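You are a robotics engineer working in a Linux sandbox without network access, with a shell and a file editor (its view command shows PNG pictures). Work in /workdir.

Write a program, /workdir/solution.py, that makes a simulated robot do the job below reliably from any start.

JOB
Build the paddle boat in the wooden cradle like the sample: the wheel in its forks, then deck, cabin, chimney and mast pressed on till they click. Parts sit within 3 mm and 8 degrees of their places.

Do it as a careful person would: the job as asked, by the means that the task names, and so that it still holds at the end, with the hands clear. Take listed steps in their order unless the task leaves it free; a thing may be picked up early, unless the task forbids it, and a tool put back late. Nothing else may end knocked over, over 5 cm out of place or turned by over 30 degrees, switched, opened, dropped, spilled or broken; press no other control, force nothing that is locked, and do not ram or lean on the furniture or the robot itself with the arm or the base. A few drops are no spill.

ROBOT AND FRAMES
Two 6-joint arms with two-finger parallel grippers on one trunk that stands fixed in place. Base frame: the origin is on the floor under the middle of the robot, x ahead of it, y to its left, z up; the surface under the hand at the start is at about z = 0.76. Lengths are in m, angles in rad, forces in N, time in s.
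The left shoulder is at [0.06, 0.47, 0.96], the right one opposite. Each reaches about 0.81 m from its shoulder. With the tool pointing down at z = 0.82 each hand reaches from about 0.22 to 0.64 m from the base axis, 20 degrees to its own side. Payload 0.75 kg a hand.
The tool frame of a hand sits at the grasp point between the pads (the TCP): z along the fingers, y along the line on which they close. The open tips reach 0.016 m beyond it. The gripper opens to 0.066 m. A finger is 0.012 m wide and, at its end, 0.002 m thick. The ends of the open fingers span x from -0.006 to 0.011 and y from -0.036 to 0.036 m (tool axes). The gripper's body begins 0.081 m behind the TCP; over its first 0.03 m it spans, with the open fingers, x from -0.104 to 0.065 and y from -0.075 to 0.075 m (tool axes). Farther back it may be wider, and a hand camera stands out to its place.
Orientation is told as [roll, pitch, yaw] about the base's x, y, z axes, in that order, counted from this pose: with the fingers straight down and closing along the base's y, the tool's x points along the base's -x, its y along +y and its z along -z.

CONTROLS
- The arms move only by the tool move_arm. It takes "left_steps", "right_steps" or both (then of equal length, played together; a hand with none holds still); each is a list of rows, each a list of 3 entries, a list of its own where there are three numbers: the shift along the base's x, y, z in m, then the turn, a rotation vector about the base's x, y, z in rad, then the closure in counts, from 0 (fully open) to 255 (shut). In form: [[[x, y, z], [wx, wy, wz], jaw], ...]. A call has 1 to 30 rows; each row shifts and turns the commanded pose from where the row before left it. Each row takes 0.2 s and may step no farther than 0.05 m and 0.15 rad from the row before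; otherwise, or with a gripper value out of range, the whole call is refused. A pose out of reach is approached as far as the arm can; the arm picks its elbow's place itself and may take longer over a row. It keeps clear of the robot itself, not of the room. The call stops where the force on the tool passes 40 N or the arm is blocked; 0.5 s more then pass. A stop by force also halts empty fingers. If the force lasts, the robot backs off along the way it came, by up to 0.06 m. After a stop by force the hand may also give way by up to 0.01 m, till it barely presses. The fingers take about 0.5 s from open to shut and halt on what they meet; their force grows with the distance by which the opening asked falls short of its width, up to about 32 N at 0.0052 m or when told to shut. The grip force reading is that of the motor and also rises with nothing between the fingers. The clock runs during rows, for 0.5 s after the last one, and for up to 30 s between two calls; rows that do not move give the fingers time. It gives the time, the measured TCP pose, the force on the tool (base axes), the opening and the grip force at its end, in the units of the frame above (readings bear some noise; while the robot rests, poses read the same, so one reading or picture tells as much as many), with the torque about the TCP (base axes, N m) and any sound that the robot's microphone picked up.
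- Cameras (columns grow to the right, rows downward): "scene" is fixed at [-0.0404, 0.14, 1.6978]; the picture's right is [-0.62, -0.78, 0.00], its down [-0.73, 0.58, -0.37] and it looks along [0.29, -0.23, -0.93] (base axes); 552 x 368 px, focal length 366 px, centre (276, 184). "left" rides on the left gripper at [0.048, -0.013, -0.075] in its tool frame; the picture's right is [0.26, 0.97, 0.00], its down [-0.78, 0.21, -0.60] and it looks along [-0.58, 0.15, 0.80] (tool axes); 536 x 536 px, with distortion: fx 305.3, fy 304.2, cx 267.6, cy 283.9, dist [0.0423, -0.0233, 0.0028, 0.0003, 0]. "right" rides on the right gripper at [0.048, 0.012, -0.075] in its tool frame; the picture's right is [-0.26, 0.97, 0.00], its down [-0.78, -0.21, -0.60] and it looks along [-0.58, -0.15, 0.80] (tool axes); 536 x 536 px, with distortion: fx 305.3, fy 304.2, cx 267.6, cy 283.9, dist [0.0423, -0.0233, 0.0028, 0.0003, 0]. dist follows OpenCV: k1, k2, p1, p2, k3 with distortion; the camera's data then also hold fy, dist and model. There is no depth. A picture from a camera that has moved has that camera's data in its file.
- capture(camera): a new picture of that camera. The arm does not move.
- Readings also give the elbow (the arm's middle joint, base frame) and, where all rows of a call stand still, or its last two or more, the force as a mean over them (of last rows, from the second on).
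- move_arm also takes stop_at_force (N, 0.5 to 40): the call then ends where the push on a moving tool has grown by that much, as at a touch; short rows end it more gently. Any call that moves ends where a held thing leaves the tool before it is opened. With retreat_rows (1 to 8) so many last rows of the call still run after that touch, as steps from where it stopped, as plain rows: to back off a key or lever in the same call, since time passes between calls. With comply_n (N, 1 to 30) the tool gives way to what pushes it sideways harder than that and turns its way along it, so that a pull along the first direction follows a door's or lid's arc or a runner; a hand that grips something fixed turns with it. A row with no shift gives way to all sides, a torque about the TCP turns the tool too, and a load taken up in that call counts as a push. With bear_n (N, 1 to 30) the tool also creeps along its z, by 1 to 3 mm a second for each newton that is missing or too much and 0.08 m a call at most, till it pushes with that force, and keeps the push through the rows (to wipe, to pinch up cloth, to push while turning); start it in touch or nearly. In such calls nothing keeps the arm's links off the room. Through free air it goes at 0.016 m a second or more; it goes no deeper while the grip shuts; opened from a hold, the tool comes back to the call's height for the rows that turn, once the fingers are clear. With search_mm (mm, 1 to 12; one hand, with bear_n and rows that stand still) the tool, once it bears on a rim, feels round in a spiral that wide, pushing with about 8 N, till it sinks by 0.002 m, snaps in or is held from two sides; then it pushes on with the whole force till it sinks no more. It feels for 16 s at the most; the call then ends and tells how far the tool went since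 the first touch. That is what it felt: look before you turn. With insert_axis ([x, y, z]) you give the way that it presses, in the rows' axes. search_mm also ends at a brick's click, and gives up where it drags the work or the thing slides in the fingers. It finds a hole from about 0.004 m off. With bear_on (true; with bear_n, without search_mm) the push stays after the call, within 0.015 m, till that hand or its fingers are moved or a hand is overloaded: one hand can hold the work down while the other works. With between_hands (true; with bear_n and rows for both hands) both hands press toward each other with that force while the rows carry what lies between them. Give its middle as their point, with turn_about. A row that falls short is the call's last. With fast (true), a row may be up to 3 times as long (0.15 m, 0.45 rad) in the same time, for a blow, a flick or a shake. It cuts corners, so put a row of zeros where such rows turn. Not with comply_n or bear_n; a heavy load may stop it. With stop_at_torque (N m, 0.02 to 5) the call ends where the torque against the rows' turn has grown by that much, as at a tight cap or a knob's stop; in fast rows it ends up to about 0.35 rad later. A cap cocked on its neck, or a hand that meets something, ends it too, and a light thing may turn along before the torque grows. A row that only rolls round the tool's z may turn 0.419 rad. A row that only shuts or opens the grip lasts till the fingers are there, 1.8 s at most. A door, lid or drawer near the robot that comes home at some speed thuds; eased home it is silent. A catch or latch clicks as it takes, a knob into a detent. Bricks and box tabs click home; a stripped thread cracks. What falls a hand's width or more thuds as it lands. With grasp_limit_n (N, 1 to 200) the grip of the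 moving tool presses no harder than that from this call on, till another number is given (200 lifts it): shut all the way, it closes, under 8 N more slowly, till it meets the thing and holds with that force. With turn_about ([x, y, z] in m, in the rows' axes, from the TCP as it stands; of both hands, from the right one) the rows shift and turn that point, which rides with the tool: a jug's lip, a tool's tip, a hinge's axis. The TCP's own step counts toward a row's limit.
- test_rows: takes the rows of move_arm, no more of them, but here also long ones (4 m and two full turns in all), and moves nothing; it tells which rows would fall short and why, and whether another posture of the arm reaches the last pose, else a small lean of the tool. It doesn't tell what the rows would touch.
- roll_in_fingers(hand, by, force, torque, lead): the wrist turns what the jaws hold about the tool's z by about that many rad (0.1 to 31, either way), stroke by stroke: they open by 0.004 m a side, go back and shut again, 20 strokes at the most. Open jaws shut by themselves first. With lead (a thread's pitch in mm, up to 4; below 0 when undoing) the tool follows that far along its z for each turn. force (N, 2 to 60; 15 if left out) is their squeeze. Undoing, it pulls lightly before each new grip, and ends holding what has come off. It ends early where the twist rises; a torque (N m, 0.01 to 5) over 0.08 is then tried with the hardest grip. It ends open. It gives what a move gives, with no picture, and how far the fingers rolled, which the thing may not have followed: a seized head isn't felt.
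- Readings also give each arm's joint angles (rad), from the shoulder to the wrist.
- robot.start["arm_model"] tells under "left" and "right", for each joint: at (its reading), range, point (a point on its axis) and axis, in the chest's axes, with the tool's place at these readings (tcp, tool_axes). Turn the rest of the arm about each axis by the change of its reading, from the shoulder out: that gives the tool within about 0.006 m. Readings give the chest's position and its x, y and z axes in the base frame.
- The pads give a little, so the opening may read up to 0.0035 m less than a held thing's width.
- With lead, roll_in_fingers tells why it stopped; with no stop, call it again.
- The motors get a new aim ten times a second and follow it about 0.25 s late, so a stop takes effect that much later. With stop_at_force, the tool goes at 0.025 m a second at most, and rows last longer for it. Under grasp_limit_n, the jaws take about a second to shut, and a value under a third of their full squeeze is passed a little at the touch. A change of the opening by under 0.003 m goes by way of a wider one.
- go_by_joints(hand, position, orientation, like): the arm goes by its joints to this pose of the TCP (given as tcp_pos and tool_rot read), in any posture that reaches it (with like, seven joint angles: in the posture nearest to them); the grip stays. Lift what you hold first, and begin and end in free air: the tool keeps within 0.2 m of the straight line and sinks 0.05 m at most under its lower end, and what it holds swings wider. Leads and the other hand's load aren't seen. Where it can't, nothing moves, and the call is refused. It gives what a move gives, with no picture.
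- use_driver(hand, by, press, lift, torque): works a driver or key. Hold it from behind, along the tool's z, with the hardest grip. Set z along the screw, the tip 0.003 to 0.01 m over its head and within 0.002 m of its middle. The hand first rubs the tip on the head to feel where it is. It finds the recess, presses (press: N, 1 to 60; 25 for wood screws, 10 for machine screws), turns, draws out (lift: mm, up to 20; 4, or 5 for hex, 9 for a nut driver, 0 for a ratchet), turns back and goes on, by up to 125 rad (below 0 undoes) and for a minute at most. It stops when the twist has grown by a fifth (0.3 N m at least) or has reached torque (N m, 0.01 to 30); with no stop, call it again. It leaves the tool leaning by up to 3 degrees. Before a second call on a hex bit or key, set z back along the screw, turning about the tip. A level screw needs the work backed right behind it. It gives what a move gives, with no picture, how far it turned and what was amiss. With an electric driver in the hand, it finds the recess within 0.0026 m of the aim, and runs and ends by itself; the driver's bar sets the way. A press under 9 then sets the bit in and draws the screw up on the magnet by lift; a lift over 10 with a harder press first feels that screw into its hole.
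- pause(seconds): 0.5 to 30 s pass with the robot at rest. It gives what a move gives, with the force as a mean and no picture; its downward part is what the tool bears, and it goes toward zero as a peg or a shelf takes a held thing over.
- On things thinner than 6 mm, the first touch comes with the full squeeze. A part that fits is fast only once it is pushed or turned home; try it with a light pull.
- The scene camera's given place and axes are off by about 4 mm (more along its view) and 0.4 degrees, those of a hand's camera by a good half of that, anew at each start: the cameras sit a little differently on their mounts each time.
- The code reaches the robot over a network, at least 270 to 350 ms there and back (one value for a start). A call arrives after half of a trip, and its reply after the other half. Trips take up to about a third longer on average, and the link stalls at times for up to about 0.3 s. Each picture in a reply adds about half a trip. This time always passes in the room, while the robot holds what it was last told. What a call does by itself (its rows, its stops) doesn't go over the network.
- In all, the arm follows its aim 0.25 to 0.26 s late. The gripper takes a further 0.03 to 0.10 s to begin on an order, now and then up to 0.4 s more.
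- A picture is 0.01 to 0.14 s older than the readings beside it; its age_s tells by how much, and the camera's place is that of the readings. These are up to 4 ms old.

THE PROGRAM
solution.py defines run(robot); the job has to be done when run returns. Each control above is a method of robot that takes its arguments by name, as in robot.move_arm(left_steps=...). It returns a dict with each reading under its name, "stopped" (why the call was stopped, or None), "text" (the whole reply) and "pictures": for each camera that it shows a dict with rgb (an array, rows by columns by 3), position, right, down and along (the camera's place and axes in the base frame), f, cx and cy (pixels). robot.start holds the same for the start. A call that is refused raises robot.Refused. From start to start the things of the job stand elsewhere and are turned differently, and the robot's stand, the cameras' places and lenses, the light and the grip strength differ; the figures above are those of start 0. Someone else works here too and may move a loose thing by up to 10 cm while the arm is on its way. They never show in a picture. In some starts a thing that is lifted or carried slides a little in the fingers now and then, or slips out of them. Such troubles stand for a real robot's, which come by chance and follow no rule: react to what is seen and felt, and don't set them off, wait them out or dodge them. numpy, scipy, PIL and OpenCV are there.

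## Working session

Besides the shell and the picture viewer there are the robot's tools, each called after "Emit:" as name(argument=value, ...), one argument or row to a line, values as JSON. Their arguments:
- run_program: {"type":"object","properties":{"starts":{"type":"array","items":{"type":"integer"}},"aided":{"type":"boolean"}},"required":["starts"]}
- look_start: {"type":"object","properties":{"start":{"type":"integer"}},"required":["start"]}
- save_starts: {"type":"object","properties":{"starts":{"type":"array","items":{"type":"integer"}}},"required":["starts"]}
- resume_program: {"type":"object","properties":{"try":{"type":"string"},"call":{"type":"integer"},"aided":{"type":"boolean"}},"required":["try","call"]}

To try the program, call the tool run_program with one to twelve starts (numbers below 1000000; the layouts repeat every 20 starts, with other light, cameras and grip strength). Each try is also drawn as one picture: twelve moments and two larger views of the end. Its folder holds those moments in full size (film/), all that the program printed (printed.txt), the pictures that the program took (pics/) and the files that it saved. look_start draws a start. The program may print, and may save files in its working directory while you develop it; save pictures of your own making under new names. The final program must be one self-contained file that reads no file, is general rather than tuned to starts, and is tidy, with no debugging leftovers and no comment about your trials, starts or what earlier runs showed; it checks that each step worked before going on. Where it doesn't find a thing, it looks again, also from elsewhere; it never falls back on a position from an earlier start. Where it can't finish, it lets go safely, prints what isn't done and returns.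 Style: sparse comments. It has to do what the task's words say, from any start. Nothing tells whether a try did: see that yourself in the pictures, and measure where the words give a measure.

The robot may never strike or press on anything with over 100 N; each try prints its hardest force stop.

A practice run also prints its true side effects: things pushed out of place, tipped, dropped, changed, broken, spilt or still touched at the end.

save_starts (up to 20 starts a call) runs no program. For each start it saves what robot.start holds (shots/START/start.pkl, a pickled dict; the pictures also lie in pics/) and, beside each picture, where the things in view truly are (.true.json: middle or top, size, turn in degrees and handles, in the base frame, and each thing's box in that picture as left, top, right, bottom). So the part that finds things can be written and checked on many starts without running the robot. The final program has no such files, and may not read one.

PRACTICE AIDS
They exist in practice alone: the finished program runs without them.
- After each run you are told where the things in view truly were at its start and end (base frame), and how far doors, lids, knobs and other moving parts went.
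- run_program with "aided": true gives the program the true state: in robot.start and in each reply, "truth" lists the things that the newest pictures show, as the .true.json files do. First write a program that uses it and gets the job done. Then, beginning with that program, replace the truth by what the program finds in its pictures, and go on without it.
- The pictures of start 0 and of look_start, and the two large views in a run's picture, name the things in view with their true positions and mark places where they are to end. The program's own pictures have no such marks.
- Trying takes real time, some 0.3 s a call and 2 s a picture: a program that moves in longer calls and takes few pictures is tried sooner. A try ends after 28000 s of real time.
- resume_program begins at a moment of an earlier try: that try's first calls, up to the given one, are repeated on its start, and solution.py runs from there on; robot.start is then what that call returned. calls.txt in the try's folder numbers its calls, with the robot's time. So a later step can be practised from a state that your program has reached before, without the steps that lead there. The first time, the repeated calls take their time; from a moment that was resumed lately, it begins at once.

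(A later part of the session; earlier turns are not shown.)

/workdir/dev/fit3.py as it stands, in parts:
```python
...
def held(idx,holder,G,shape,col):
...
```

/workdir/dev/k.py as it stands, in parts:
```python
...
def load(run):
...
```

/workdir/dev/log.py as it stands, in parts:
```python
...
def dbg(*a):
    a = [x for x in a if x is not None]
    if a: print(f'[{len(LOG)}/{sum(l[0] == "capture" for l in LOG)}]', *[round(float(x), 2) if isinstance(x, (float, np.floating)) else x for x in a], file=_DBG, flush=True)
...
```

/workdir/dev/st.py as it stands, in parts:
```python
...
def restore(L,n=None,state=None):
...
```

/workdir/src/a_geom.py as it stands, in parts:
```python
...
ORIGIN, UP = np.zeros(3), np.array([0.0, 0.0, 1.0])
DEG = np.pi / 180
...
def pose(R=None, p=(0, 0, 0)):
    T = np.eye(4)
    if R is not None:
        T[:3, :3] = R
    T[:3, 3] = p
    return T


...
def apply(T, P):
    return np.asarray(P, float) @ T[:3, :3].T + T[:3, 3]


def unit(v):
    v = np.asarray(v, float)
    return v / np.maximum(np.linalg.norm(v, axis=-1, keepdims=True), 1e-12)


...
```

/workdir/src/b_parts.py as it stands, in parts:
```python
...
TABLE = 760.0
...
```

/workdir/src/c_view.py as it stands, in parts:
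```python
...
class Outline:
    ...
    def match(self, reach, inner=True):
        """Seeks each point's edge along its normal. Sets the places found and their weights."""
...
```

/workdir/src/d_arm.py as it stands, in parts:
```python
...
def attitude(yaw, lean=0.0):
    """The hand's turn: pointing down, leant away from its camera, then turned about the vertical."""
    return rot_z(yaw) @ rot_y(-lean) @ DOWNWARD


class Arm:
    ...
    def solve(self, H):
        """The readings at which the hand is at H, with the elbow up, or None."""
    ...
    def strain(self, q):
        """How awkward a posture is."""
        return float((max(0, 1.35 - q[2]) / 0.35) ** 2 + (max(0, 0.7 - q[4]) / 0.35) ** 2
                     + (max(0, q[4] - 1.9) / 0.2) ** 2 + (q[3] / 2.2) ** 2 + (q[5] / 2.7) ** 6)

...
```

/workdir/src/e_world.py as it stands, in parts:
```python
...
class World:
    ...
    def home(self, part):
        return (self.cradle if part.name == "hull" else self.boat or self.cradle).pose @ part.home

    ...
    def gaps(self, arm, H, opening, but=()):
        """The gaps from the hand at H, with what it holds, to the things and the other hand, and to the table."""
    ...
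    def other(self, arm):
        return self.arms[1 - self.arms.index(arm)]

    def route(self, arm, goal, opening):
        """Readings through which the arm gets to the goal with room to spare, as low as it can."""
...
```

```bash
cd /workdir; cat src/d_arm.py
```

```text
# ---------------------------------------------------------------- the arms

JOINTS = [0, 1, 3, 4, 5, 6]
DOWNWARD = np.diag([-1.0, 1.0, -1.0])
TIPS = shift(3.2, 0, 16.3)
# A joint comes to rest short of its command by its play, and gives way to the arm's weight.
PLAY = np.array([0.0027, 0.0185, 0.0075, 0.0023, 0.0032, 0.003])
SAG = np.array([0.0, 0.0225, 0.009, 0.14, 0.035, 0.0])
STIFFNESS = np.array([500.0, 500, 500, 100, 100, 100])
RUN_UP = np.array([0.008, 0.025, 0.015, 0.01, 0.01, 0.012])
DRIFT = np.array([0.0, 0.0, 0.0, 0.0, -0.0027, 0.0])
LIFT = np.array([0.0, -1.0, 0.0, 0.0, 1.0, 0.0])


class Trouble(Exception):
    """A step did not work; the job goes on from what is then seen."""


class Link:
    """The robot, with its latest readings."""

    def __init__(self, robot):
        self.robot, self.reading = robot, robot.start
        self.snaps = self.pops = 0

    def call(self, control, **arguments):
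        try:
            self.reading = getattr(self.robot, control)(**arguments)
        except self.robot.Refused as why:
            raise Trouble(f"the robot refused a move: {why}")
        heard = str(self.reading.get("heard"))
        self.snaps += heard.count("snap") + heard.count("click")
        self.pops += heard.count("pop")
        dbg(self.reading.get("heard") and "  heard " + heard, self.reading["stopped"])
        return self.reading

    def picture(self, camera):
        return self.robot.capture(camera=camera)["pictures"][camera]


def jaw_counts(width):
    return int(np.clip(round(255 * (1 - width / 66)), 0, 255))


def attitude(yaw, lean=0.0):
    """The hand's turn: pointing down, leant away from its camera, then turned about the vertical."""
    return rot_z(yaw) @ rot_y(-lean) @ DOWNWARD


class Arm:
    def __init__(self, link, side):
        self.link, self.side = link, side
        start = link.robot.start
        model = start["arm_model"][side]
        chest = pose(np.array(start["chest axes"]).T, 1000 * np.array(start["chest position"]))
        self.at = np.array(model["at"])[JOINTS]
        self.limits = np.array(model["range"])[JOINTS] + [0.12, -0.12]
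        self.limits[2, 0], self.limits[4, 0] = 0.3, 0.3
        self.points = apply(chest, 1000 * np.array(model["point"])[JOINTS])
        self.axes = unit(np.array(model["axis"])[JOINTS] @ chest[:3, :3].T)
        u, _, vt = np.linalg.svd(np.array(model["tool_axes"]).T)
        self.tcp = chest @ pose(u @ vt, 1000 * np.array(model["tcp"]))
        self.shoulder = self.points[1]
        self.wrist = apply(inv(self.tcp), self.points[4])
        self.offsets, self.tool = np.zeros(6), TIPS
        self.sign = np.sign(self.shoulder[1])
        self.camera = inv(self.tcp_read()) @ View(start["pictures"][side]).pose
        self.mount, self.known = inv(TIPS) @ self.camera, None
        self.aim, self.jaw = self.q, 0
        self.held = self.grip = self.taken = None

    def tcp_read(self):
        turn, place = (self.link.reading[self.side + key] for key in ("_tool_rot", "_tcp_pos"))
        return pose(Rotation.from_euler("xyz", turn).as_matrix() @ DOWNWARD, 1000 * np.array(place))

    def angles_at(self, T):
        """The joint angles as a reading of the TCP tells them, which is finer than their own reading."""
        q = np.array(self.link.reading[self.side + "_joint angles"])[JOINTS]
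        for _ in range(2):
            here, axes, points = self.chain(q)
            q = q + np.linalg.solve(np.c_[np.cross(axes, here[:3, 3] - points), axes].T, gap(T, here))
        return q

    @property
    def q(self):
        if self.known is None or self.known[0] is not self.link.reading:
            self.known = self.link.reading, self.angles_at(self.tcp_read())
        return self.known[1].copy()

    @property
    def width(self):
        return 1000 * self.link.reading[self.side + "_gripper_width"]

    @property
    def borne(self):
        """The upward push on the hand."""
        return self.link.reading[self.side + "_force"][2]

    def chain(self, q):
        """The TCP's pose and the joints' axes and places at these angles."""
        R, p = np.eye(3), np.zeros(3)
        axes, points = np.zeros((6, 3)), np.zeros((6, 3))
        for k in range(6):
            axes[k], points[k] = R @ self.axes[k], R @ self.points[k] + p
            R = R @ rot(self.axes[k] * (q[k] - self.at[k]))
            p = points[k] - R @ self.points[k]
        return pose(R, p) @ self.tcp, axes, points

    def hand(self, q=None):
        """Where the fingertips truly are at these readings."""
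        return self.chain((self.q if q is None else q) + self.offsets)[0] @ self.tool

    def jacobian(self, q, point):
        _, axes, points = self.chain(q + self.offsets)
        return np.c_[np.cross(axes, point - points), axes].T

    def solve(self, H):
        """The readings at which the hand is at H, with the elbow up, or None."""
        T = H @ inv(self.tool)
        a, d = self.axes, np.zeros(6)
        upper, fore = self.points[2] - self.shoulder, self.points[4] - self.points[2]
        goal = apply(T, self.wrist) - self.shoulder
        bend = (goal @ goal - upper @ upper - fore @ fore) / (2 * norm(upper) * norm(fore))
        if abs(bend) > 1:
            return None
        d[0] = turn_about(a[0], upper + fore, goal)
        d[2] = np.arccos(bend) - turn_about(a[2], upper, fore)
        R1, R3 = rot(a[0] * d[0]), rot(a[2] * d[2])
        d[1] = turn_about(a[1], upper + R3 @ fore, R1.T @ goal)
        M = (R1 @ rot(a[1] * d[1]) @ R3).T @ T[:3, :3] @ self.tcp[:3, :3].T
        d[4] = np.arccos(np.clip(a[3] @ M @ a[5], -1, 1)) - turn_about(a[4], a[3], a[5])
        R5 = rot(a[4] * d[4])
        d[3] = turn_about(a[3], R5 @ a[5], M @ a[5])
        d[5] = turn_about(a[5], a[4], (rot(a[3] * d[3]) @ R5).T @ M @ a[4])
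        q = wrap(self.at + d - self.offsets)
        return q if self.allows(q) else None

    def allows(self, q, margin=0.0):
        return bool(((q > self.limits[:, 0] + margin) & (q < self.limits[:, 1] - margin)).all())

    def strain(self, q):
        """How awkward a posture is."""
        return float((max(0, 1.35 - q[2]) / 0.35) ** 2 + (max(0, 0.7 - q[4]) / 0.35) ** 2
                     + (max(0, q[4] - 1.9) / 0.2) ** 2 + (q[3] / 2.2) ** 2 + (q[5] / 2.7) ** 6)

    def sag(self, q):
        T, axes, points = self.chain(q)
        masses = ((points[2], 2, 0.9), (points[4], 4, 0.9), (apply(T, (0, 0, -110)), 6, 1.0))
        return SAG * [sum(m * cross(p - points[k], UP) @ axes[k] for p, last, m in masses if k < last) / 1000
                      for k in range(6)]

    def send(self, aims, **options):
        """Plays commanded joint angles, a row or more for each."""
        rows, last = [], self.chain(self.aim)[0]
        for a, b in zip([self.aim] + aims, aims):
            step = gap(self.chain(b)[0], last)
            n = int(max(norm(step[:3]) / 46, norm(step[3:]) / 0.138)) + 1
            for k in range(1, n + 1):
                T = self.chain(a + (b - a) * k / n)[0]
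                step, last = gap(T, last), T
                rows.append([(step[:3] / 1000).tolist(), step[3:].tolist(), self.jaw])
        for k in range(0, len(rows), 30):
            reply = self.link.call("move_arm", **{self.side + "_steps": rows[k:k + 30]}, **options)
            if reply["stopped"]:
                self.aim = self.q
                raise Trouble("the arm was stopped: " + reply["stopped"])
        self.aim = aims[-1]

    def follow(self, path, trust=1.0, drift=0.0):
        """Moves through these readings, leading each joint by its play. Learns from where the joints end."""
        last, aims, way = self.q, [], np.zeros(6)
        for q in path:
            way = np.clip(way + (q - last) / 0.0006, -1, 1)
            aims.append(q + self.sag(q) + PLAY * way - drift)
            last = q
        self.send(aims + aims[-1:])
        lead = self.aim - self.q - self.sag(self.q)
        likely = np.where(np.abs(way) == 1, PLAY * way, np.clip(lead, -PLAY, PLAY))
        self.aim = self.aim + trust * (likely - lead)

    def lower(self, path):
        """Goes down through these readings, to end in touch."""
        self.follow(path, 0, DRIFT)

    def eased(self, a, b, speed):
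        """Readings from a to b along which the hand starts and ends gently; speed in mm a row."""
        steps = [gap(self.hand(a + (b - a) * (k + 1) / 4), self.hand(a + (b - a) * k / 4)) for k in range(4)]
        n = int(1.25 * 4 * max(max(norm(s[:3]) / speed, norm(s[3:]) / 0.135) for s in steps)) + 1
        t = np.arange(1, n + 1) / n
        return [a + (b - a) * s for s in 0.5 * t + 0.5 * (3 * t * t - 2 * t ** 3)]

    def line(self, H, speed=12.0, trust=1.0):
        """Moves the hand straight to H."""
        here = self.hand()
        step = gap(H, here)
        n = int(max(norm(step[:3]) / speed, norm(step[3:]) / 0.1)) + 1
        self.follow([self.reach(nudged(here, step * k / n)) for k in range(1, n + 1)], trust)

    def back_off(self, by, speed=10.0):
        """Draws the hand back along its fingers, or as nearly so as the arm can."""
        here = self.hand()
        inward = unit(self.shoulder - here[:3, 3]) * (1, 1, 0)
        ways = [unit(way + k * inward) for k in (0, 0.3, 1) for way in (-here[:3, 2], UP)]
        ends = [shift(*(by * way)) @ here for way in ways]
        self.line(next((H for H in ends if self.solve(H) is not None), ends[0]), speed)

    def creep(self, goal, joints, rest=None):
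        """Brings some joints to the goal with a run-up, since they stick over short steps; the others keep to rest."""
        q = self.q
        moving = np.isin(np.arange(6), joints)
        goal = np.where(moving, goal, q)
        way = np.where((goal >= q) | np.isin(np.arange(6), (1, 2)), 1, -1)
        start = goal - way * np.maximum(RUN_UP, way * (goal - q)) * moving
        path = [start] * 2 * bool(norm(start - q) > 1e-9) + [start + (goal - start) * s for s in (0.4, 0.75, 1)]
        self.follow(path, 0.6, 0.0 if rest is None else (q - rest) * ~moving)

    def trim(self, H, point, firm, joints):
        """The readings that bring the hand nearest to H by these joints alone, and the miss that is left."""
        q, P = self.q, shift(*point)
        for _ in range(2):
            here = self.hand(q) @ P
            J, r = self.jacobian(q, here[:3, 3])[:, joints], gap(H @ P, here)
            d = np.linalg.solve(J.T @ firm @ J, J.T @ firm @ r)
            q[joints] += d
        r = r - J @ d
        return q, float(np.sqrt(r @ firm @ r))

    def poise(self, H, point, firm, above):
        """Brings the hand to rest above H, so that the shoulder alone lowers it to there, as finely as firm says."""
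        P = shift(*point)
        off = gap(H @ P, self.hand() @ P)
        if norm(off[:2]) > 7 or norm(off[3:]) > 4 * DEG:
            self.line(shift(z=max(-off[2], above + 5)) @ H, 6)
        for attempt in range(9):
            if self.trim(H, point, firm, [1])[1] < 1 + 0.1 * attempt:
                return
            q, left = self.trim(H, point, firm, [1, 3, 4, 5])
            high = gap(self.hand(np.where(np.arange(6) == 1, self.q, q)) @ P, H @ P)[2]
            if left < 0.75 + 0.05 * attempt and high > 0.6 * above:
                self.creep(q, [k for k in (3, 4, 5) if abs(q[k] - self.q[k]) > 0.0008])
            else:
                q = self.reach(H)
                q[1] += above / self.jacobian(q, H[:3, 3])[2, 1]
                self.creep(q, range(6))

    def reach(self, H):
        q = self.solve(H)
        if q is None:
            raise Trouble("the place is out of reach")
        return q

    def push(self, q, point, force):
        """Makes a point of the hand, which was in touch at the readings q, bear down with about this force."""
        torque = -force * self.jacobian(q, apply(self.hand(q), point))[2] / 1000
        self.send([q + self.sag(q) + torque / STIFFNESS + PLAY * np.clip(torque / STIFFNESS / PLAY, -1, 1)] * 3)

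    def feel(self, force, wide):
        """Bears down and feels round for the hole."""
        rows = [[[0, 0, 0], [0, 0, 0], self.jaw]] * 5
        reply = self.link.call("move_arm", **{self.side + "_steps": rows}, bear_n=force, search_mm=wide,
                               insert_axis=[0, 0, -1])
        dbg("  feel", [l for l in reply["text"].splitlines() if not l.startswith(("left", "right", "chest"))])
        self.aim = self.q + self.sag(self.q)

    def wipe(self, step, force):
        """Moves by the step while bearing down."""
        rows = [[(s * step / 1000).tolist(), [0, 0, 0], self.jaw] for s in [0] * 3 + [1 / 8] * 8]
        self.link.call("move_arm", **{self.side + "_steps": rows}, bear_n=force)
        self.aim = self.q + self.sag(self.q)

    def set_jaw(self, width, relax=False):
        self.jaw, q = jaw_counts(width), self.q
        self.send([q + self.sag(q) if relax else self.aim] * 5)

    def view(self, picture=None):
        view = View(picture or self.link.picture(self.side))
        view.arm, view.q, view.opening = self, self.angles_at(view.pose @ inv(self.camera)), self.width
        return self.place_view(view)

    def place_view(self, view):
        view.pose = self.hand(view.q) @ self.mount
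        view.blind = grown(view.paint(finger_solids(view.opening), self.hand(view.q)), 2)
        return view

    def fit_mount(self, views):
        """Finds the camera's place on the hand from the outline of the fingers."""
        mount, firm = self.mount, firmness(2.5, 0.15)
        for reaches in ((25, 18, 12), (8, 5, 3, 2)):
            info, pull = np.zeros((6, 6)), np.zeros(6)
            for view in views:
                bare = copy.copy(view)
                bare.pose, bare.blind = mount, np.zeros_like(view.blind)
                camera = pose(None, mount[:3, 3])
                fingers = joined([(Shape(finger_solids(view.opening)), inv(camera))], 1.5)
                fit = Fit([bare], fingers, camera, firm, reaches)
                if fit.share > 0.4:
                    info += fit.info
                    pull += fit.info @ gap(fit.pose, camera)
            d = np.linalg.solve(info + firm, pull)
            mount = nudged(mount, -d)
        self.mount = mount
```

```bash
cd /workdir; cat src/e_world.py
```

```text
# ---------------------------------------------------------------- what is where

WORK_AREA = np.array([[170.0, -470], [700, 600]])
OFFSETS = np.diag((np.array([2.0, 1.0, 1.0, 3.5, 2.0, 3.0]) * DEG) ** -2)
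# How a part may have slipped in the fingers: down and aside in mm, and turned in degrees.
SLIPS = [(0, 0, 0), (5, 0, 0), (0, 0, 9), (0, 0, -9), (11, 0, 0), (-6, 0, 0), (0, 4, 0), (0, -4, 0), (6, 0, 9),
         (6, 0, -9), (0, 0, 20), (0, 0, -20)]
# How the boat may ride on the cradle's posts: its roll and pitch in degrees.
LISTS = [(0, 0), (7, 0), (-7, 0), (0, 7), (0, -7), (16, 0), (-16, 0)]
SEATED = firmness((0.8, 0.8, 0.3), (0.4, 0.3, 0.6))
CELL = 4.0
BERTH = Shape([box(-92, 92, -40, 40, 0, 60, WOOD)], step=8)
CAMERA_NOISE = np.linalg.inv(firmness(0.25, 0.08))


def sliding_way(hand):
    """The way in which a part slides out between the fingers, in the hand's axes."""
    return unit(hand[2, :3] * (-1, 0, -1))


def depth_kept(view, hand):
    """A firmness along the line of sight, where one picture tells little about a thin part."""
    ray = np.r_[unit(apply(inv(hand), view.pose[:3, 3])), 0, 0, 0]
    return np.outer(ray, ray) / 0.5 ** 2


class Stay:
    """A spell in which a thing keeps still, with what the hands' cameras saw of it."""

    def __init__(self, T, firm):
        self.pose, self.anchor, self.firm, self.sights = T, T, firm, []


class World:
    def __init__(self, link, arms):
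        self.link, self.arms = link, arms
        self.parts = make_parts()
        self.hull, self.wheel, self.deck, self.cabin, self.chimney, self.mast = self.parts
        self.cradle = Thing("cradle", cradle_shape(), [WOOD], spins=2)
        self.rack = Thing("rack", rack_shape(), [WOOD], spins=2)
        self.sample = Thing("sample", sample_shape(self.parts), [p.colours[0] for p in self.parts])
        self.things = [self.sample, self.cradle, self.rack] + self.parts
        self.boat, self.stays = None, []
        self.feet, self.table = np.zeros((0, 2)), None

    @property
    def adrift(self):
        """Whether the boat is out of its place; it is then one loose part."""
        return self.boat is not None and not self.boat.in_place

    def placed(self, but=()):
        things = [t for t in self.things if not t.in_place] + [self.boat] if self.adrift else self.things
        return [t for t in things if t.pose is not None and t not in but]

    def home(self, part):
        return (self.cradle if part.name == "hull" else self.boat or self.cradle).pose @ part.home

    # -------- calibration

    def begin_stay(self, thing, T):
        """Notes that the thing now keeps still at about T; if it lies flat, its height and tilt are known."""
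        firm = firmness(30, 20)
        for R, level in itertools.product(thing.rests, (TABLE, TABLE + PLATE)):
            flat = thing.resting(turn_onto(T[:3, :3] @ R[2], UP) @ T[:3, :3], *thing.middle(T)[:2], level)
            off = gap(flat, T)
            if np.abs(R[2]).max() > 0.9999 and abs(off[2]) < 2 and norm(off[3:]) < 3 * DEG:
                T, firm = flat, firmness((30, 30, 0.6), (0.3, 0.3, 20))
                break
        thing.pose, thing.stay = T, Stay(T, firm)
        self.stays.append(thing.stay)

    def note(self, thing, view, fit):
        axes = both_ways(view.pose)
        seen = inv(view.pose) @ fit.pose
        spread = np.linalg.inv(0.4 * axes.T @ fit.info @ axes + firmness(50, 30))
        noise = lever(seen[:3, 3]) @ CAMERA_NOISE @ lever(seen[:3, 3]).T
        if thing.round:
            spread[3:, 3:] += np.outer(seen[:3, 2], seen[:3, 2])
        thing.stay.sights.append((view.arm, view.q, seen, np.linalg.inv(spread + noise)))

    def adjust(self, rounds=3):
        """Finds the joints' offsets and the things' poses that agree best with all that was seen."""
        stays = [s for s in self.stays if s.sights]
        for turn in range(rounds):
            n = 24 + 6 * len(stays)
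            H, g = np.zeros((n, n)), np.zeros(n)

            def add(index, J, weight, r):
                H[np.ix_(index, index)] += J.T @ weight @ J
                g[index] += J.T @ weight @ r

            for k, arm in enumerate(self.arms):
                J = arm.jacobian(arm.at, arm.tcp[:3, 3])[:3] / 10
                add(12 * k + np.arange(6), np.eye(6), OFFSETS + J.T @ J, arm.offsets)
                add(12 * k + np.arange(6, 12), np.eye(6), firmness(0.7, 0.15), gap(inv(TIPS) @ arm.tool, np.eye(4)))
            for k, stay in enumerate(stays):
                own = 24 + 6 * k + np.arange(6)
                add(own, np.eye(6), stay.firm, gap(stay.pose, stay.anchor))
                for arm, q, seen, weight in stay.sights:
                    hand = arm.hand(q)
                    T, axes = hand @ arm.mount @ seen, both_ways(hand @ arm.mount)
                    r, weight = gap(T, stay.pose), axes @ weight @ axes.T
                    J = np.c_[arm.jacobian(q, T[:3, 3]), lever(T[:3, 3] - hand[:3, 3]) @ both_ways(hand), -np.eye(6)]
                    doubt = 1 + (r @ weight @ r / 25 if turn >= rounds - 3 else 0)
                    add(np.r_[12 * self.arms.index(arm) + np.arange(12), own], J, weight / doubt, r)
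            d = -np.linalg.solve(H, g)
            for k, arm in enumerate(self.arms):
                arm.offsets = arm.offsets + d[12 * k:12 * k + 6]
                arm.tool = arm.tool @ nudged(np.eye(4), d[12 * k + 6:12 * k + 12])
            for k, stay in enumerate(stays):
                stay.pose = nudged(stay.pose, d[24 + 6 * k:30 + 6 * k])
        for thing in self.things + [self.boat]:
            if thing and thing.stay:
                thing.pose = thing.stay.pose
        self.move_with_boat()

    def calibrate(self, arm, views):
        """Finds the cradle in each view, however far the arm is from its readings, and then the arm's offsets."""
        cradle, pairs = self.cradle, []
        for view in views:
            starts = [cradle.pose] + [T for _, T in self.candidates(view, cradle, cradle.middle(), 80)[:1]]
            starts = [T @ S for T in starts for S in cradle.twins]
            fits = [Fit([view], cradle.shape, T, firmness(20, 4), (30, 22, 15, 10, 7, 5, 3, 2)) for T in starts]
            ends = [[f for f in fits if (f.pose[:3, 0] @ cradle.pose[:3, 0] > 0) == same] for same in (True, False)]
            pairs.append([max(end, key=lambda f: f.share + f.inner) for end in ends])
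        pairs = [(view, pair) for view, pair in zip(views, pairs) if max(f.share for f in pair) > 0.5]
        if len(pairs) < 3:
            return False
        k = 0
        if cradle.stay is None:
            k = int(sum(b.share + b.inner - a.share - a.inner for _, (a, b) in pairs) > 0)
            self.begin_stay(cradle, cradle.pose @ cradle.twins[k])
        before = list(cradle.stay.sights)
        for view, pair in pairs:
            self.note(cradle, view, pair[k])
        self.adjust(6)
        cradle.stay.sights = before
        good = [self.refit(cradle, arm.place_view(view), adjust=False) is not None for view in views]
        self.adjust()
        return sum(good) >= 3

    # -------- seeing

    def in_front(self, thing):
        """The shapes that may hide a thing, with their poses."""
        own = [p for p in self.parts if thing is self.boat and p.in_place and p is not self.wheel]
        others = [(t.shape, t.pose) for t in self.placed(own + [thing]) if t.stay or t.in_place or t is self.sample]
        return others + [(a.held.shape, a.hand() @ a.grip) for a in self.arms if a.held not in (None, thing)]

    def hidden(self, view, thing):
        """The pixels that tell nothing about a thing: fingers, arms, and other things of its colours."""
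        own = sum(view.likeness(c) for c in thing.colours) > 0.5
        dark = (view.likeness(BLACK) > 0.5) & (view.blind == 0)
        if BLACK in thing.colours:
            r = 13 * view.pixels_per_mm(view.on_level([view.centre], TABLE + 38)[0])
            dark = grown(grown(~dark, r) == 0, r + 2) > 0
        out = (view.blind > 0) | dark
        for other in self.placed([thing]):
            labels = view.paint(other.shape.solids, other.pose)
            margin = (4 if other.stay else 8) * view.pixels_per_mm(other.middle())
            out |= grown(np.isin(labels, np.add(thing.colours, 1)), min(margin, 25)) > 0
            if other is self.sample or other.in_place:
                out |= (labels > 0) & ~own
        return out

    def candidates(self, view, thing, near=None, within=60.0):
        """Scored poses for the thing in one view, best first."""
        hidden, out = self.hidden(view, thing), []
        for spot, seed in blobs(view, thing, hidden, TABLE + 10):
            for level, under in self.levels(thing):
                point = view.on_level([view.pixels(spot)], level + 10)[0]
                if not ((point[:2] > WORK_AREA[0]) & (point[:2] < WORK_AREA[1])).all():
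                    continue
                if under and (np.abs(apply(inv(under.pose), point) - under.shape.middle)
                              > under.shape.high - under.shape.middle + 14)[:2].any():
                    continue
                if near is None or norm(point[:2] - near[:2]) < within:
                    out += guesses(view, thing, point, seed, hidden, level, 2 if near is None else None)
        return sorted(out, key=lambda t: -t[0])

    def levels(self, thing):
        """The heights on which a thing may lie, each with what it would lie on."""
        out = [(TABLE, None)]
        if thing.grips and self.cradle.pose is not None:
            out.append((TABLE + PLATE, self.cradle))
            if self.boat and not self.adrift:
                out.append((TABLE + PLATE + (DECK_TOP if self.deck.in_place else RIM), self.boat))
        return out

    def likely_poses(self, thing, views):
        """Rough poses for the thing, the one that most views agree on first."""
        least = 0.25 if thing.grips else 0.4
        groups = [[(s, T, thing.middle(T)) for s, T in self.candidates(view, thing) if s > least] for view in views]

        def support(candidate):
            return candidate[0] + sum(max([s for s, _, p in group if norm(p - candidate[2]) < 22], default=0)
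                                      for group in groups)

        out = []
        for _, T, p in sorted(sum(groups, []), key=support, reverse=True):
            if all(norm(p - thing.middle(S)) > 45 for S in out):
                out.append(T)
        return out

    def locate_roughly(self, thing, views):
        thing.pose, thing.stay = next(iter(self.likely_poses(thing, views)), None), None

    def scene(self):
        """A picture from the fixed camera, which is placed by the cradle once that is known."""
        for arm in self.arms:
            self.park(arm)
        return self.place_scene(View(self.link.picture("scene")))

    def place_scene(self, view):
        cradle = self.cradle
        if cradle.stay:
            for _, T in self.candidates(view, cradle, cradle.middle(), 70)[:1]:
                start = shift(*(cradle.middle(T) - cradle.middle())) @ cradle.pose
                fit = Fit([view], cradle.shape, start, firmness((8, 8, 2), (0.1, 0.1, 0.5)), (4, 3, 2))
                if fit.share > 0.5:
                    view.pose = cradle.pose @ inv(fit.pose) @ view.pose
        return view

    def agreement(self, view, thing, T):
        """How well the thing at T covers its colour in the view, and the share of it that is in sight."""
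        if apply(inv(view.pose), thing.middle(T))[2] < 30 or not view.within(view.pixels(thing.middle(T)), -60):
            return 0.0, 0.0
        return Patch(view, thing, thing.middle(T), self.hidden(view, thing)).overlap(T)

    def identify(self, thing, views, within=60.0):
        """Finds how the thing lies from close views of where it is thought to be."""
        near = thing.middle()
        starts = [thing.pose] + [T for view in views for _, T in self.candidates(view, thing, near, within)[:7]]
        others, best, tried = self.in_front(thing), None, []
        for T in starts:
            if any(self.alike(thing, T, S, 3, 10) for S in tried):
                continue
            tried.append(T)
            fit = Fit(views, thing.shape, T, firmness(5, 12 if thing is self.mast else 5), (10, 7, 5, 3, 2), others)
            if fit.count < 20 or fit.share < 0.35:
                continue
            each = [Fit([view], thing.shape, fit.pose, firmness(1, 0.7), (4, 3, 2), others) for view in views]
            share = sum(f.count for f in each) / max(sum(f.expected for f in each), 1)
            cover = [self.agreement(view, thing, f.pose) for view, f in zip(views, each)]
            overlap = sum(a * b for a, b in cover) / max(sum(b for _, b in cover), 0.3)
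            usual = thing is not self.mast and abs(fit.pose[2, 2] - thing.rests[0][2, 2]) < 0.2
            score = share + overlap + 0.4 * np.mean([f.inner for f in each]) + 0.12 * usual
            dbg2("    guess", np.round(thing.middle(fit.pose)), np.round(fit.pose[2, :3], 2), fit.share, share, overlap, [round(f.inner, 2) for f in each], score)
            if share > 0.55 and overlap > 0.5 and (best is None or score > best[0]):
                best = score, fit.pose
        if best is None:
            return False
        self.begin_stay(thing, best[1])
        for view in views:
            self.refit(thing, view, adjust=False)
        self.adjust()
        return bool(thing.stay.sights)

    @staticmethod
    def alike(thing, A, B, mm, degrees):
        if thing.round:
            ends = angle_between(A[:3, 2], B[:3, 2])
            turn = min(ends, np.pi - ends) if thing.name == "wheel" else ends
        else:
            turn = min(norm(gap(A @ S, B)[3:]) for S in thing.twins)
        return norm(thing.middle(A) - thing.middle(B)) < mm and turn < degrees * DEG

    def refit(self, thing, view, adjust=True, reaches=(6, 4, 3, 2)):
        """Measures a still thing anew. Gives its pose as it is for the hand just now, or None if it is not there."""
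        fit = Fit([view], thing.shape, thing.pose, firmness(3, 3), reaches, self.in_front(thing))
        if fit.count < 14 or fit.share < 0.55:
            return None
        self.note(thing, view, fit)
        if not adjust:
            return fit.pose
        back = inv(view.pose)
        self.adjust(2)
        view.arm.place_view(view)
        info = 0.4 * fit.info
        off = gap(view.pose @ back @ fit.pose, thing.pose)
        return nudged(thing.pose, np.linalg.solve(info + firmness(0.4, 0.3), info @ off))

    def trued(self, view):
        """The view, placed so that it shows the cradle just where that is known to be."""
        T = self.refit(self.cradle, view.arm.place_view(view))
        if T is not None:
            view.pose = self.cradle.pose @ inv(T) @ view.pose
        return view

    def base(self, view):
        """The pose of the boat, or of the empty cradle, as the view shows it; None if too little of it is seen."""
        T = self.refit(self.cradle, view)
        return self.refit(self.boat, view) if self.boat and self.boat.in_place else T

    def grow_boat(self, T):
        """Makes one thing of the parts that are fitted; it is at about T."""
        firm = [p for p in self.parts if p.in_place and p is not self.wheel]
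        self.boat = Thing("hull", joined([(p.shape, p.home) for p in firm]), [p.colours[0] for p in firm],
                          home=np.eye(4), grips=boat_grips())
        self.boat.in_place = True
        self.settle_boat(T)

    def settle_boat(self, T=None):
        """Notes that the boat was touched and now keeps still."""
        self.boat.pose = self.boat.pose if T is None else T
        self.boat.stay = Stay(self.boat.pose, SEATED)
        self.stays.append(self.boat.stay)
        self.move_with_boat()

    def move_with_boat(self):
        for part in self.parts:
            if part.in_place and not self.adrift:
                part.pose, part.stay = self.boat.pose @ part.home, None

    def check_seat(self, views):
        """Measures how the boat sits in the cradle, in trued views."""
        boat, seat, others = self.boat, self.cradle.pose, self.in_front(self.boat)
        fit = Fit(views, boat.shape, seat, SEATED, (5, 3, 2), others)
        if fit.share < 0.8:
            starts = [seat @ pose(rot_x(a * DEG) @ rot_y(b * DEG), (-b, 0, abs(a + b) / 2)) for a, b in LISTS]
            loose = max((Fit(views, boat.shape, T, firmness(4, 5), (12, 8, 5, 3, 2), others) for T in starts),
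                        key=lambda f: f.merit)
            fit = loose if loose.merit > fit.merit + 0.2 * fit.expected else fit
        dbg("  seat", mmdeg(gap(inv(seat) @ fit.pose, np.eye(4))), fit.share, fit.count)
        self.settle_boat(fit.pose)
        if fit.expected > 40 and (fit.share < 0.5 or not self.alike(boat, fit.pose, seat, 2.8, 3)):
            boat.in_place, boat.stay = False, None
            if not self.deck.in_place:
                self.boat, self.hull.in_place, self.wheel.in_place = None, False, False
            raise Trouble("the boat does not sit in the cradle")

    def fit_held(self, views, part, hand, T, firm, others):
        """Fits a part that is at about T; firm holds about the hand's fingertips."""
        to_part = lever(T[:3, 3] - hand[:3, 3]) @ both_ways(hand)
        spread = to_part @ np.linalg.inv(firm) @ to_part.T
        spread[3:, 3:] += (part is self.mast) * (12 * DEG) ** 2 * np.outer(T[:3, 2], T[:3, 2])
        return Fit(views, part.shape, T, np.linalg.inv(spread), (16, 11, 7, 5, 3, 2), others)

    def seek_held(self, views, part, hand, T, firm, others):
        """The best fit of a part that may have slid or turned in the hand."""
        down = sliding_way(hand)
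        starts = [hand @ pose(rot_y(degrees * DEG), mm * down + aside * cross(Y, down)) @ inv(hand) @ T
                  for mm, aside, degrees in SLIPS]
        if part is self.mast:
            starts[1:1] = [T @ pose(rot_z(degrees * DEG)) for degrees in (18, -18, 40, -40)]
        fits = []
        for S in starts:
            fits.append(self.fit_held(views, part, hand, S, firm, others))
            if fits[-1].share > 0.86 and (part is not self.mast or len(fits) > 4):
                break
        # Of fits that are about as good, the one with the least slip is the likeliest.
        return max(fits, key=lambda f: f.merit - 0.006 * f.expected * norm(part.middle(f.pose) - part.middle(T)))

    def measure_grip(self, arm, views):
        """Finds how the part sits in the fingers; the first view is the hand's own. Tells whether it is there."""
        part, hand = arm.held, arm.hand(views[0].q)
        down = np.r_[sliding_way(hand), 0, 0, 0]
        spread = np.linalg.inv(firmness((0.8, 0.6, 0.8) if len(views) == 1 else 2.5, (2, 3, 2)))
        firm = np.linalg.inv(spread + 2.5 ** 2 * np.outer(down, down))
        if len(views) == 1 and part in (self.chimney, self.mast):
            firm += depth_kept(views[0], hand)
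        fit = self.seek_held(views, part, hand, hand @ arm.taken, firm, self.in_front(part))
        if fit.share < 0.55 or fit.count < 14:
            return False
        arm.grip = inv(hand) @ fit.pose
        if len(views) > 1 or not self.alike(part, arm.grip, arm.taken, 2.5, 6):
            dbg("  slid" if len(views) == 1 else "  watched", mmdeg(gap(arm.grip, arm.taken)), fit.share)
            arm.taken = arm.grip
        return True

    # -------- room

    def room(self, shape, T, but=()):
        """The gap between a shape at T and the things on the table."""
        return min([distance(shape, T, t.shape, t.pose) for t in self.placed(but)], default=30.0)

    def on_cradle(self, part):
        """Whether a loose part lies where the boat is to be built."""
        if part.pose is None or part.in_place:
            return False
        return distance(part.shape, part.pose, BERTH, self.cradle.pose) < 1

    def note_table(self, views):
        """Maps the bare table: what is pale in the views and lies among the things that stand on it."""
        size = ((WORK_AREA[1] - WORK_AREA[0]) / CELL).astype(int)
        cells = np.stack(np.meshgrid(*map(np.arange, size), indexing="ij"), -1)
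        ground = np.dstack([WORK_AREA[0] + CELL * cells, np.full(size, TABLE)])
        pale, seen = np.zeros(size), np.zeros(size)
        for view in views:
            uv = view.pixels(ground)
            free = view.within(uv) & (sample(view.blind, uv) == 0)
            hsv = sample(view.hsv, uv)
            pale += free & (hsv[..., 1] < 0.22) & (hsv[..., 2] > 0.4)
            seen += free
        feet = np.concatenate([apply(t.pose, t.shape.corners) for t in self.placed()])
        self.feet = np.r_[self.feet, feet[:, 1::-1]]
        among, known = np.zeros(size, np.uint8), np.zeros(size, np.uint8)
        cv2.fillConvexPoly(among, cv2.convexHull(((self.feet - WORK_AREA[0, ::-1]) / CELL).astype(np.int32)), 1)
        for thing in self.placed():
            corners = (apply(thing.pose, thing.shape.corners)[:, :2] - WORK_AREA[0]) / CELL
            cv2.fillConvexPoly(known, cv2.convexHull(corners[:, ::-1].astype(np.int32)), 1)
        bare = cv2.medianBlur(((pale > 0.4 * seen) | (grown(known, 12 / CELL) > 0)).astype(np.uint8), 5)
        self.table = cv2.distanceTransform(bare & grown(among, 10 / CELL), cv2.DIST_L2, 3) * CELL

    def is_bare(self, part, T):
        cells = ((apply(T, part.shape.corners)[:, :2] - WORK_AREA[0]) / CELL).astype(int)
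        cells = np.clip(cells, 0, np.subtract(self.table.shape, 1))
        return self.table[cells[:, 0], cells[:, 1]].min() > 8 and self.room(part.shape, T, [part]) > 12

    def bare_spots(self, part):
        """Places for the part's middle on the bare table, each with the room there is round it."""
        out, least = [], min(part.shape.high - part.shape.low) / 2 + 14
        others = self.placed([part])
        for x, y in itertools.product(*(np.arange(*WORK_AREA[:, k], 25.0) for k in (0, 1))):
            spare = self.table[tuple((((x, y) - WORK_AREA[0]) / CELL).astype(int))]
            for t in others if spare > least else ():
                local = apply(inv(t.pose), (x, y, TABLE + 8))
                spare = min(spare, norm(local - np.clip(local, t.shape.low, t.shape.high)))
            if spare > least:
                out.append((x, y, spare - least))
        return out

    def gaps(self, arm, H, opening, but=()):
        """The gaps from the hand at H, with what it holds, to the things and the other hand, and to the table."""
        shapes = [(hand_shape(round(opening)), H)] + ([(arm.held.shape, H @ arm.grip)] if arm.held else [])
        other = self.other(arm)
        theirs = [(hand_shape(round(other.width)), other.hand())]
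        theirs += [(other.held.shape, other.hand() @ other.grip)] if other.held else []
        least = min(min([self.room(s, T, but)] + [distance(s, T, *o) for o in theirs]) for s, T in shapes)
        return least, min(apply(T, s.corners)[:, 2].min() for s, T in shapes) - TABLE

    def other(self, arm):
        return self.arms[1 - self.arms.index(arm)]

    def route(self, arm, goal, opening):
        """Readings through which the arm gets to the goal with room to spare, as low as it can."""
        def spare(q):
            things, table = self.gaps(arm, arm.hand(q), opening)
            return min(things, table - 18)

        start = arm.q
        ends = [(arm.hand(q)[:3, 3], spare(q) - 1.5) for q in (start, goal)]

        def clear(a, b, margin):
            step = gap(arm.hand(a), arm.hand(b))
            n = int(norm(step[:3]) / (margin + 1) + norm(step[3:]) / 0.15) + 2
            for k in sorted(range(1, n + 1), key=lambda k: abs(k - n / 2)):
                q = a + (b - a) * k / n
                tip = arm.hand(q)[:3, 3]
                if spare(q) < min([margin] + [least + max(norm(tip - p) - 10, 0) * margin / 70 for p, least in ends]):
                    return False
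            return True

        def risen(q):
            ups = [q + k * LIFT for k in (0.06, 0.12, 0.2, 0.3, 0.42)]
            ups += [arm.solve(shift(z=z) @ arm.hand(q)) for z in (45, 100)]
            return [q] + [up for up in ups if up is not None and arm.allows(up)]

        ups = sorted(itertools.product(risen(start), risen(goal)), key=lambda ab: sum(arm.hand(q)[2, 3] for q in ab))
        for margin in (17, 7):
            upright = functools.cache(lambda a, b: a == b or clear(np.array(a), np.array(b), margin))
            for a, b in ups:
                if upright(tuple(start), tuple(a)) and upright(tuple(b), tuple(goal)) and clear(a, b, margin):
                    return [leg for leg in ((start, a), (a, b), (b, goal)) if norm(leg[0] - leg[1]) > 1e-6]
        return None

    def travel(self, arm, H, opening=None):
        goal = arm.solve(H)
        legs = None if goal is None else self.route(arm, goal, max(arm.width, opening or 0))
        if legs is None:
            raise Trouble("there is no free way for the hand")
        if opening is not None:
            arm.jaw = jaw_counts(opening)
        arm.follow([q for a, b in legs for q in arm.eased(a, b, 30 if arm.held else 40)] or [goal])

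    def park(self, arm):
        H = pose(attitude(-0.5 * arm.sign), (300, 400 * arm.sign, TABLE + 230))
        if norm(arm.hand()[:3, 3] - H[:3, 3]) > 40:
            self.travel(arm, H, None if arm.held else 66)

    def viewpoint(self, arm, point, reach, before=(), but=(), spread=False):
        """A pose from which the hand's camera sees the point well, unlike the poses before."""
        ray = arm.mount[:3, :3] @ unit([0, -0.46, 1])
        facing = np.arctan2(*(point - arm.shoulder)[1::-1])
        found = []
        for turn, lean, far in itertools.product(range(-120, 121, 30), range(-30, 31, 15), (1, 1.25)):
            R = attitude(facing + turn * DEG, lean * DEG)
            H = pose(R, point - R @ (arm.mount[:3, 3] + ray * reach * far))
            q = arm.solve(H)
            if q is None or apply(H, (0, 0, -216))[2] < TABLE + 165:
                continue
            cost = 0.5 * arm.strain(q) + 0.15 * norm(q - arm.q) + 2 * (far - 1) + 0.3 * (1 + (R @ ray)[2]) / 0.2
            for B in before:
                cost += 3 * max(0, 1 - angle_between(R @ ray, B[:3, :3] @ ray) / (42 * DEG))
                cost += spread * 2 * max(0, 1 - norm(gap(H, B)[3:]) / (75 * DEG))
            found.append((cost, H))
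        for _, H in sorted(found, key=lambda t: t[0]):
            eye = (H @ arm.mount)[:3, 3]
            blocked = any(t.shape.first_hit(apply(inv(t.pose), eye), apply(inv(t.pose), [point]), -8)[0][0] < 0.9
                          for t in self.placed(but) if t is self.sample or t.in_place)
            things, table = self.gaps(arm, H, 66)
            if not blocked and things > 22 and table > 45:
                return H
        return None

    def views_of(self, arm, point, reach, count, but=(), spread=False, before=()):
        self.park(self.other(arm))
        poses, views = list(before), []
        for _ in range(count):
            H = self.viewpoint(arm, point, reach, poses, but, spread)
            if H is not None:
                self.travel(arm, H, 66)
                poses.append(H)
                views.append(arm.view())
        return views

    def nearest_arm(self, point):
        return min(self.arms, key=lambda a: norm(point - a.shoulder) + 1000 * (a.held is not None))
```

```bash
cd /workdir; grep -h -c "no watcher" runs/032*/dbg.txt; grep -h -A40 "^\[[0-9/]*\] chimney .* True" runs/032_start6/dbg.txt runs/032_start1/dbg.txt | cut -c1-150
```

```text
1
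2
2
3
[195/65] chimney right right True 0.7
[208/67]   at grip 0 [ 0.8  0.5  0.6  0.4 -0.5 -0. ]
[212/68]   no watcher
[213/69]   look 6.15
[217/70]   look 2.15
[222/71]   look 1.55
[224/72]   look 1.41
[225/72]   heard snap
[225/72]   down [0.6 0.8 0.8] [-2.7, -4.2, 5.3] 4
[230/74]   seat [-0.5 -0.1  0.3 -0.4 -0.   1.1] 0.89 835
[230/74]   chimney sits [  0.1  -0.1   0.7   0.2  -0.5 119.9] 0.84 snaps 3 pops 0
[235/76] mast left right True 5.9
[242/78]   at grip 0 [ 1.4  1.2 -0.  -0.   0.2 -0.2]
[245/79]   slid [-0.7  0.2 -0.9 44.3  0.1  0.4] 0.94
[250/81]   other hand sees [ 1.4  0.1  0.8  1.7 -0.5  0. ] 0.91 155
[250/81]   depth 0.92 [ 0.   0.1 -0.1]
[252/82]   other hand sees [ 0.5  2.  -1.9 -0.1  0.5  0.5] 0.94 161
[252/82]   depth 0.94 [-1.  -2.3  1.6]
[253/82]   taker at [ 2.4 -0.1  0.1  0.5 -0.2 -0.3]
[259/83]   no watcher
[260/84]   look 20.84
[270/85]   slid [-8.3  0.1 -0.6 -0.9 -4.9  4.3] 0.86
[270/85]   look 21.55
[276/86]   look 1.25
[277/86]   down [0.4 0.3 0.6] [1.7, 2.9, 3.8] 4
[278/86]   down [-0.  -0.  -0.5] [2.5, 2.5, 1.1] 8
[279/86]   down [-0.3 -0.5 -1.5] [5.0, 6.1, 3.9] 12
[280/86]   heard snap
[280/86]   down [-0.1 -0.5 -3.1] [8.5, 9.4, 9.0] 17
[285/88]   seat [-0.2 -0.6 -0.  -0.2 -0.3 -0.2] 0.89 960
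[285/88]   mast sits [-0.   0.4 -0.1  0.3 -0.   1.9] 0.92 snaps 4 pops 0
[289/90]   seat [-0.4 -0.7  0.3 -0.3  0.1 -0.2] 0.89 1020
[289/90]   review deck 0.96 323
[289/90]   review cabin 0.99 306
[289/90]   review chimney 0.93 214
[289/90]   review mast 0.99 312
--
[191/65] chimney right right True 8.7
[198/67]   at grip 0 [ 1.9  0.4  0.2 -0.3 -0.1  0. ]
[205/70]   watched [ 0.3  1.1 -0.4 -1.8 -0.3  1.4] 0.95
[205/70]   look 18.23
[216/72]   watched [ 0.  -0.5 -0.5  0.6 -1.  -0.5] 0.93
[216/72]   look 2.06
[224/74]   watched [-0.1 -0.1 -0.   0.3 -0.  -0.2] 0.94
[224/74]   look 1.28
[225/74]   heard snap
[225/74]   down [ 1.  -1.1  0.7] [-4.1, -6.3, 5.0] 4
[231/76]   seat [ 0.6 -0.6  0.2 -0.2 -0.   0.2] 0.91 754
[231/76]   chimney sits [-0.  -0.6  0.4 -0.9  0.2 -0.4] 0.87 snaps 3 pops 0
[235/78] mast right left True 7.5
[245/80]   at grip 1 [-0.8 -1.   0.1 -0.5  0.5 -0.2]
[252/83]   other hand sees [-0.1 -4.6 -0.  -0.1  0.5  0.5] 0.96 116
[252/83]   depth 0.85 [-0.5  1.7  1.8]
[254/84]   other hand sees [ 0.3 -0.6  0.3 -0.3 -1.   0.1] 0.95 109
[254/84]   depth 0.82 [-0.1  0.1  0.2]
[255/84]   taker at [ 0.6  0.3 -1.9  0.3 -0.  -0.3]
[261/85]   no watcher
[262/86]   look 15.02
[269/87]   look 1.97
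[278/88]   look 1.67
[283/89]   look 0.41
[284/89]   heard snap
[284/89]   down [-0.7  0.2  1.4] [-3.6, 5.3, 5.7] 4
[289/91]   seat [ 0.6 -0.1  0.3 -0.2  0.   0.1] 0.93 844
[289/91]   mast sits [ 0.  -0.1  0.2 -0.1 -0.   0.1] 0.94 snaps 4 pops 0
[293/93]   seat [ 0.6 -0.2  0.4 -0.2  0.   0.3] 0.93 1124
[293/93]   review deck 0.98 349
[293/93]   review cabin 0.92 316
[293/93]   review chimney 0.96 203
[293/93]   review mast 0.96 300
```

```bash
cd /workdir/dev; cat ed.py; cat > t14.py <<'E'
from st import *
import re
for run in sys.argv[1].split(','):
    L=load(run)
    for line in open(L['dir']+'/dbg.txt'):
        if 'no watcher' not in line: continue
        n=int(re.match(r'\[\d+/(\d+)',line)[1])
        job=restore(L,n); W=job.world; arm=next(a for a in W.arms if a.held); other=W.other(arm)
        point=apply(W.home(arm.held),5*UP)
        ray = other.mount[:3, :3] @ unit([0, -0.46, 1])
        facing = np.arctan2(*(point - other.shoulder)[1::-1]); why={}
        for turn, lean, far in itertools.product(range(-180, 180, 30), range(-60, 61, 15), (1, 1.25,1.5)):
            R = attitude(facing + turn * DEG, lean * DEG)
            H = pose(R, point - R @ (other.mount[:3, 3] + ray * 175 * far))
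            q = other.solve(H)
            if q is None: k='reach'
            elif apply(H, (0, 0, -216))[2] < TABLE + 165: k='low'
            else:
                things, table = W.gaps(other, H, 66)
                k='gap' if things<=22 else 'table' if table<=45 else 'ok'
                if k=='ok': why.setdefault('list',[]).append((turn,lean,far,round(other.strain(q),1),W.route(other,q,66) is not None))
            why[k]=why.get(k,0)+1
        l=why.pop('list',[])
        print(run,n,arm.side,arm.held.name,why,sorted(l,key=lambda t:t[3])[:8])
E
python t14.py 032_start3,032_start5,032_start6,032_start1
```

```text
def edit(path,*pairs):
    path='/workdir/src/'+path; s=open(path).read()
    for a,b in pairs:
        assert s.count(a)==1,(path,a,s.count(a))
        s=s.replace(a,b)
    open(path,'w').write(s)
def between(path,a,b,new):
    path='/workdir/src/'+path; s=open(path).read(); i=s.index(a); j=s.index(b,i) if b else len(s)
    open(path,'w').write(s[:i]+new+s[j:])
032_start3 93 left chimney {'reach': 219, 'gap': 79, 'ok': 24, 'table': 2} [(-30, 45, 1.5, 0.2, True), (150, -45, 1.5, 0.2, True), (-120, -60, 1.25, 0.3, True), (-120, -60, 1.5, 0.3, True), (30, 45, 1.5, 0.3, True), (120, -60, 1.25, 0.3, True), (120, -60, 1.5, 0.3, True), (150, -45, 1.25, 0.3, False)]
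032_start3 109 left mast {'reach': 153, 'gap': 142, 'ok': 27, 'table': 2} [(120, -45, 1.5, 0.1, True), (-120, -45, 1.5, 0.2, True), (-60, 45, 1.5, 0.2, True), (120, -60, 1.5, 0.2, True), (150, -45, 1.5, 0.2, True), (-150, -45, 1.25, 0.3, True), (-150, -45, 1.5, 0.3, True), (-120, -60, 1.25, 0.3, True)]
032_start5 72 right chimney {'reach': 157, 'table': 3, 'ok': 24, 'gap': 140} [(-120, -45, 1.5, 0.1, True), (-150, -45, 1.5, 0.2, True), (-120, -60, 1.25, 0.2, True), (-120, -60, 1.5, 0.2, True), (-120, -45, 1.25, 0.2, False), (30, 45, 1.5, 0.2, True), (60, 45, 1.5, 0.2, True), (-150, -45, 1.25, 0.3, False)]
032_start5 85 left mast {'reach': 102, 'gap': 178, 'ok': 41, 'table': 3} [(-120, -45, 1.5, 0.1, True), (-90, -45, 1, 0.1, True), (-150, -45, 1.5, 0.2, True), (-120, -60, 1.25, 0.2, True), (-120, -60, 1.5, 0.2, True), (-120, -45, 1, 0.2, True), (120, -60, 1.5, 0.2, True), (120, -45, 1.5, 0.2, True)]
032_start6 50 right deck {'reach': 221, 'gap': 85, 'ok': 17, 'table': 1} [(-150, -45, 1.5, 0.2, True), (30, 45, 1.5, 0.2, True), (-120, -60, 1.25, 0.3, True), (-120, -60, 1.5, 0.3, True), (-120, -45, 1.5, 0.3, True), (120, -60, 1.5, 0.3, True), (60, 45, 1.5, 0.4, True), (60, 60, 1.25, 0.4, True)]
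032_start6 68 right chimney {'reach': 206, 'table': 4, 'ok': 25, 'gap': 89} [(-150, -45, 1.5, 0.2, True), (-120, -60, 1.5, 0.2, True), (-120, -45, 1.5, 0.2, True), (-60, 45, 1.5, 0.2, True), (60, 45, 1.5, 0.2, True), (120, -60, 1.5, 0.2, True), (120, -45, 1.5, 0.2, True), (-150, -45, 1.25, 0.3, True)]
032_start6 83 right mast {'reach': 234, 'table': 2, 'ok': 19, 'gap': 69} [(-150, -45, 1.5, 0.2, True), (30, 45, 1.5, 0.2, True), (-150, -60, 1.5, 0.5, True), (150, -60, 1.25, 0.5, True), (150, -60, 1.5, 0.5, True), (-150, -60, 1.25, 0.6, True), (-30, 60, 1.5, 0.8, True), (30, 60, 1.25, 0.8, True)]
032_start1 85 left mast {'reach': 221, 'gap': 74, 'ok': 27, 'table': 2} [(-150, -45, 1.5, 0.2, True), (-30, 45, 1.5, 0.2, True), (30, 45, 1.5, 0.2, True), (-120, -60, 1.25, 0.3, True), (-120, -60, 1.5, 0.3, True), (-120, -45, 1, 0.3, True), (120, -60, 1.5, 0.3, True), (150, -45, 1.5, 0.3, True)]
```

```bash
cd /workdir; grep -h -A22 "^\[[0-9/]*\] deck .* True" runs/032_start6/dbg.txt | cut -c1-150; grep -h -A14 "^\[[0-9/]*\] deck .* True" runs/032_start1/dbg.txt | cut -c1-150
```

```text
[116/42] deck right right True 0.7
[124/44]   at grip 0 [ 1.5 -0.6 -0.4  0.2  0.3 -0.5]
[131/47]   look 6.81
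[134/48]   look 0.81
[135/48]   down [-1.8  0.9  6.8] [3.0, 1.9, 10.0] 4
[136/48]   down [-4.  -0.2  6.6] [11.6, 16.2, 5.2] 8
[137/48]   down [-4.2 -0.5  6.6] [3.1, 2.8, 5.5] 12
[138/49]   seen [-4.1 -0.3  6.7  0.3 -0.1  0.4]
[142/50]   no watcher
[143/51]   look 7.36
[149/52]   look 1.07
[150/52]   heard snap
[150/52]   down [ 0.5 -0.5  0.7] [-8.8, -10.8, 4.4] 4
[155/54]   seat [ 0.3 -0.8  0.1 -0.8  0.1  0.9] 0.91 688
[155/54]   deck sits [-0.1 -0.   0.1  0.2  0.1  0.1] 0.95 snaps 1 pops 0
[159/56] cabin right right True 1.6
[172/58]   at grip 1 [ 3.   2.7 -0.1 -0.8  0.3 -0. ]
[177/60]   look 9.62
[182/61]   look 1.13
[183/61]   down [0.7 0.1 1.7] [-7.5, -11.0, 1.1] 4
[184/61]   down [ 0.8 -0.   2. ] [-7.8, -11.1, -2.5] 8
[185/61]   down [0.9 0.2 2.1] [-3.6, -6.6, 1.3] 12
[186/61]   heard snap
[117/43] deck right right True 4.4
[127/45]   at grip 0 [-0.7  0.1 -0.4 -0.6  0.1 -0. ]
[134/48]   look 2.34
[137/49]   look 0.84
[138/49]   down [-0.1 -0.9  2. ] [-6.1, -10.2, 4.9] 4
[139/49]   down [-0.2 -0.9  1.5] [9.3, 10.2, 4.4] 8
[140/49]   down [-0.6 -1.6  1.4] [0.5, 1.5, 2.9] 12
[141/50]   seen [-0.  -0.7  1.6 -0.5  0.2 -0.1]
[146/52]   seat [ 0.1 -0.6 -0.  -0.4 -0.2  0.1] 0.89 252
[146/52]   deck sits [-0.2  0.1  1.4 -0.6 -0.2 -0.3] 0.95 snaps 0 pops 0
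[153/53]   fingertips on deck [-1.6 -0.5  0.6] 1.9
[154/53]   thumb 4 [-1.8 -0.4  0.8] 2.8
[155/53]   heard snap
[155/53]   thumb 8 [-1.5 -0.3  0. ] 3.2
[161/55] cabin right right True 3.6
```

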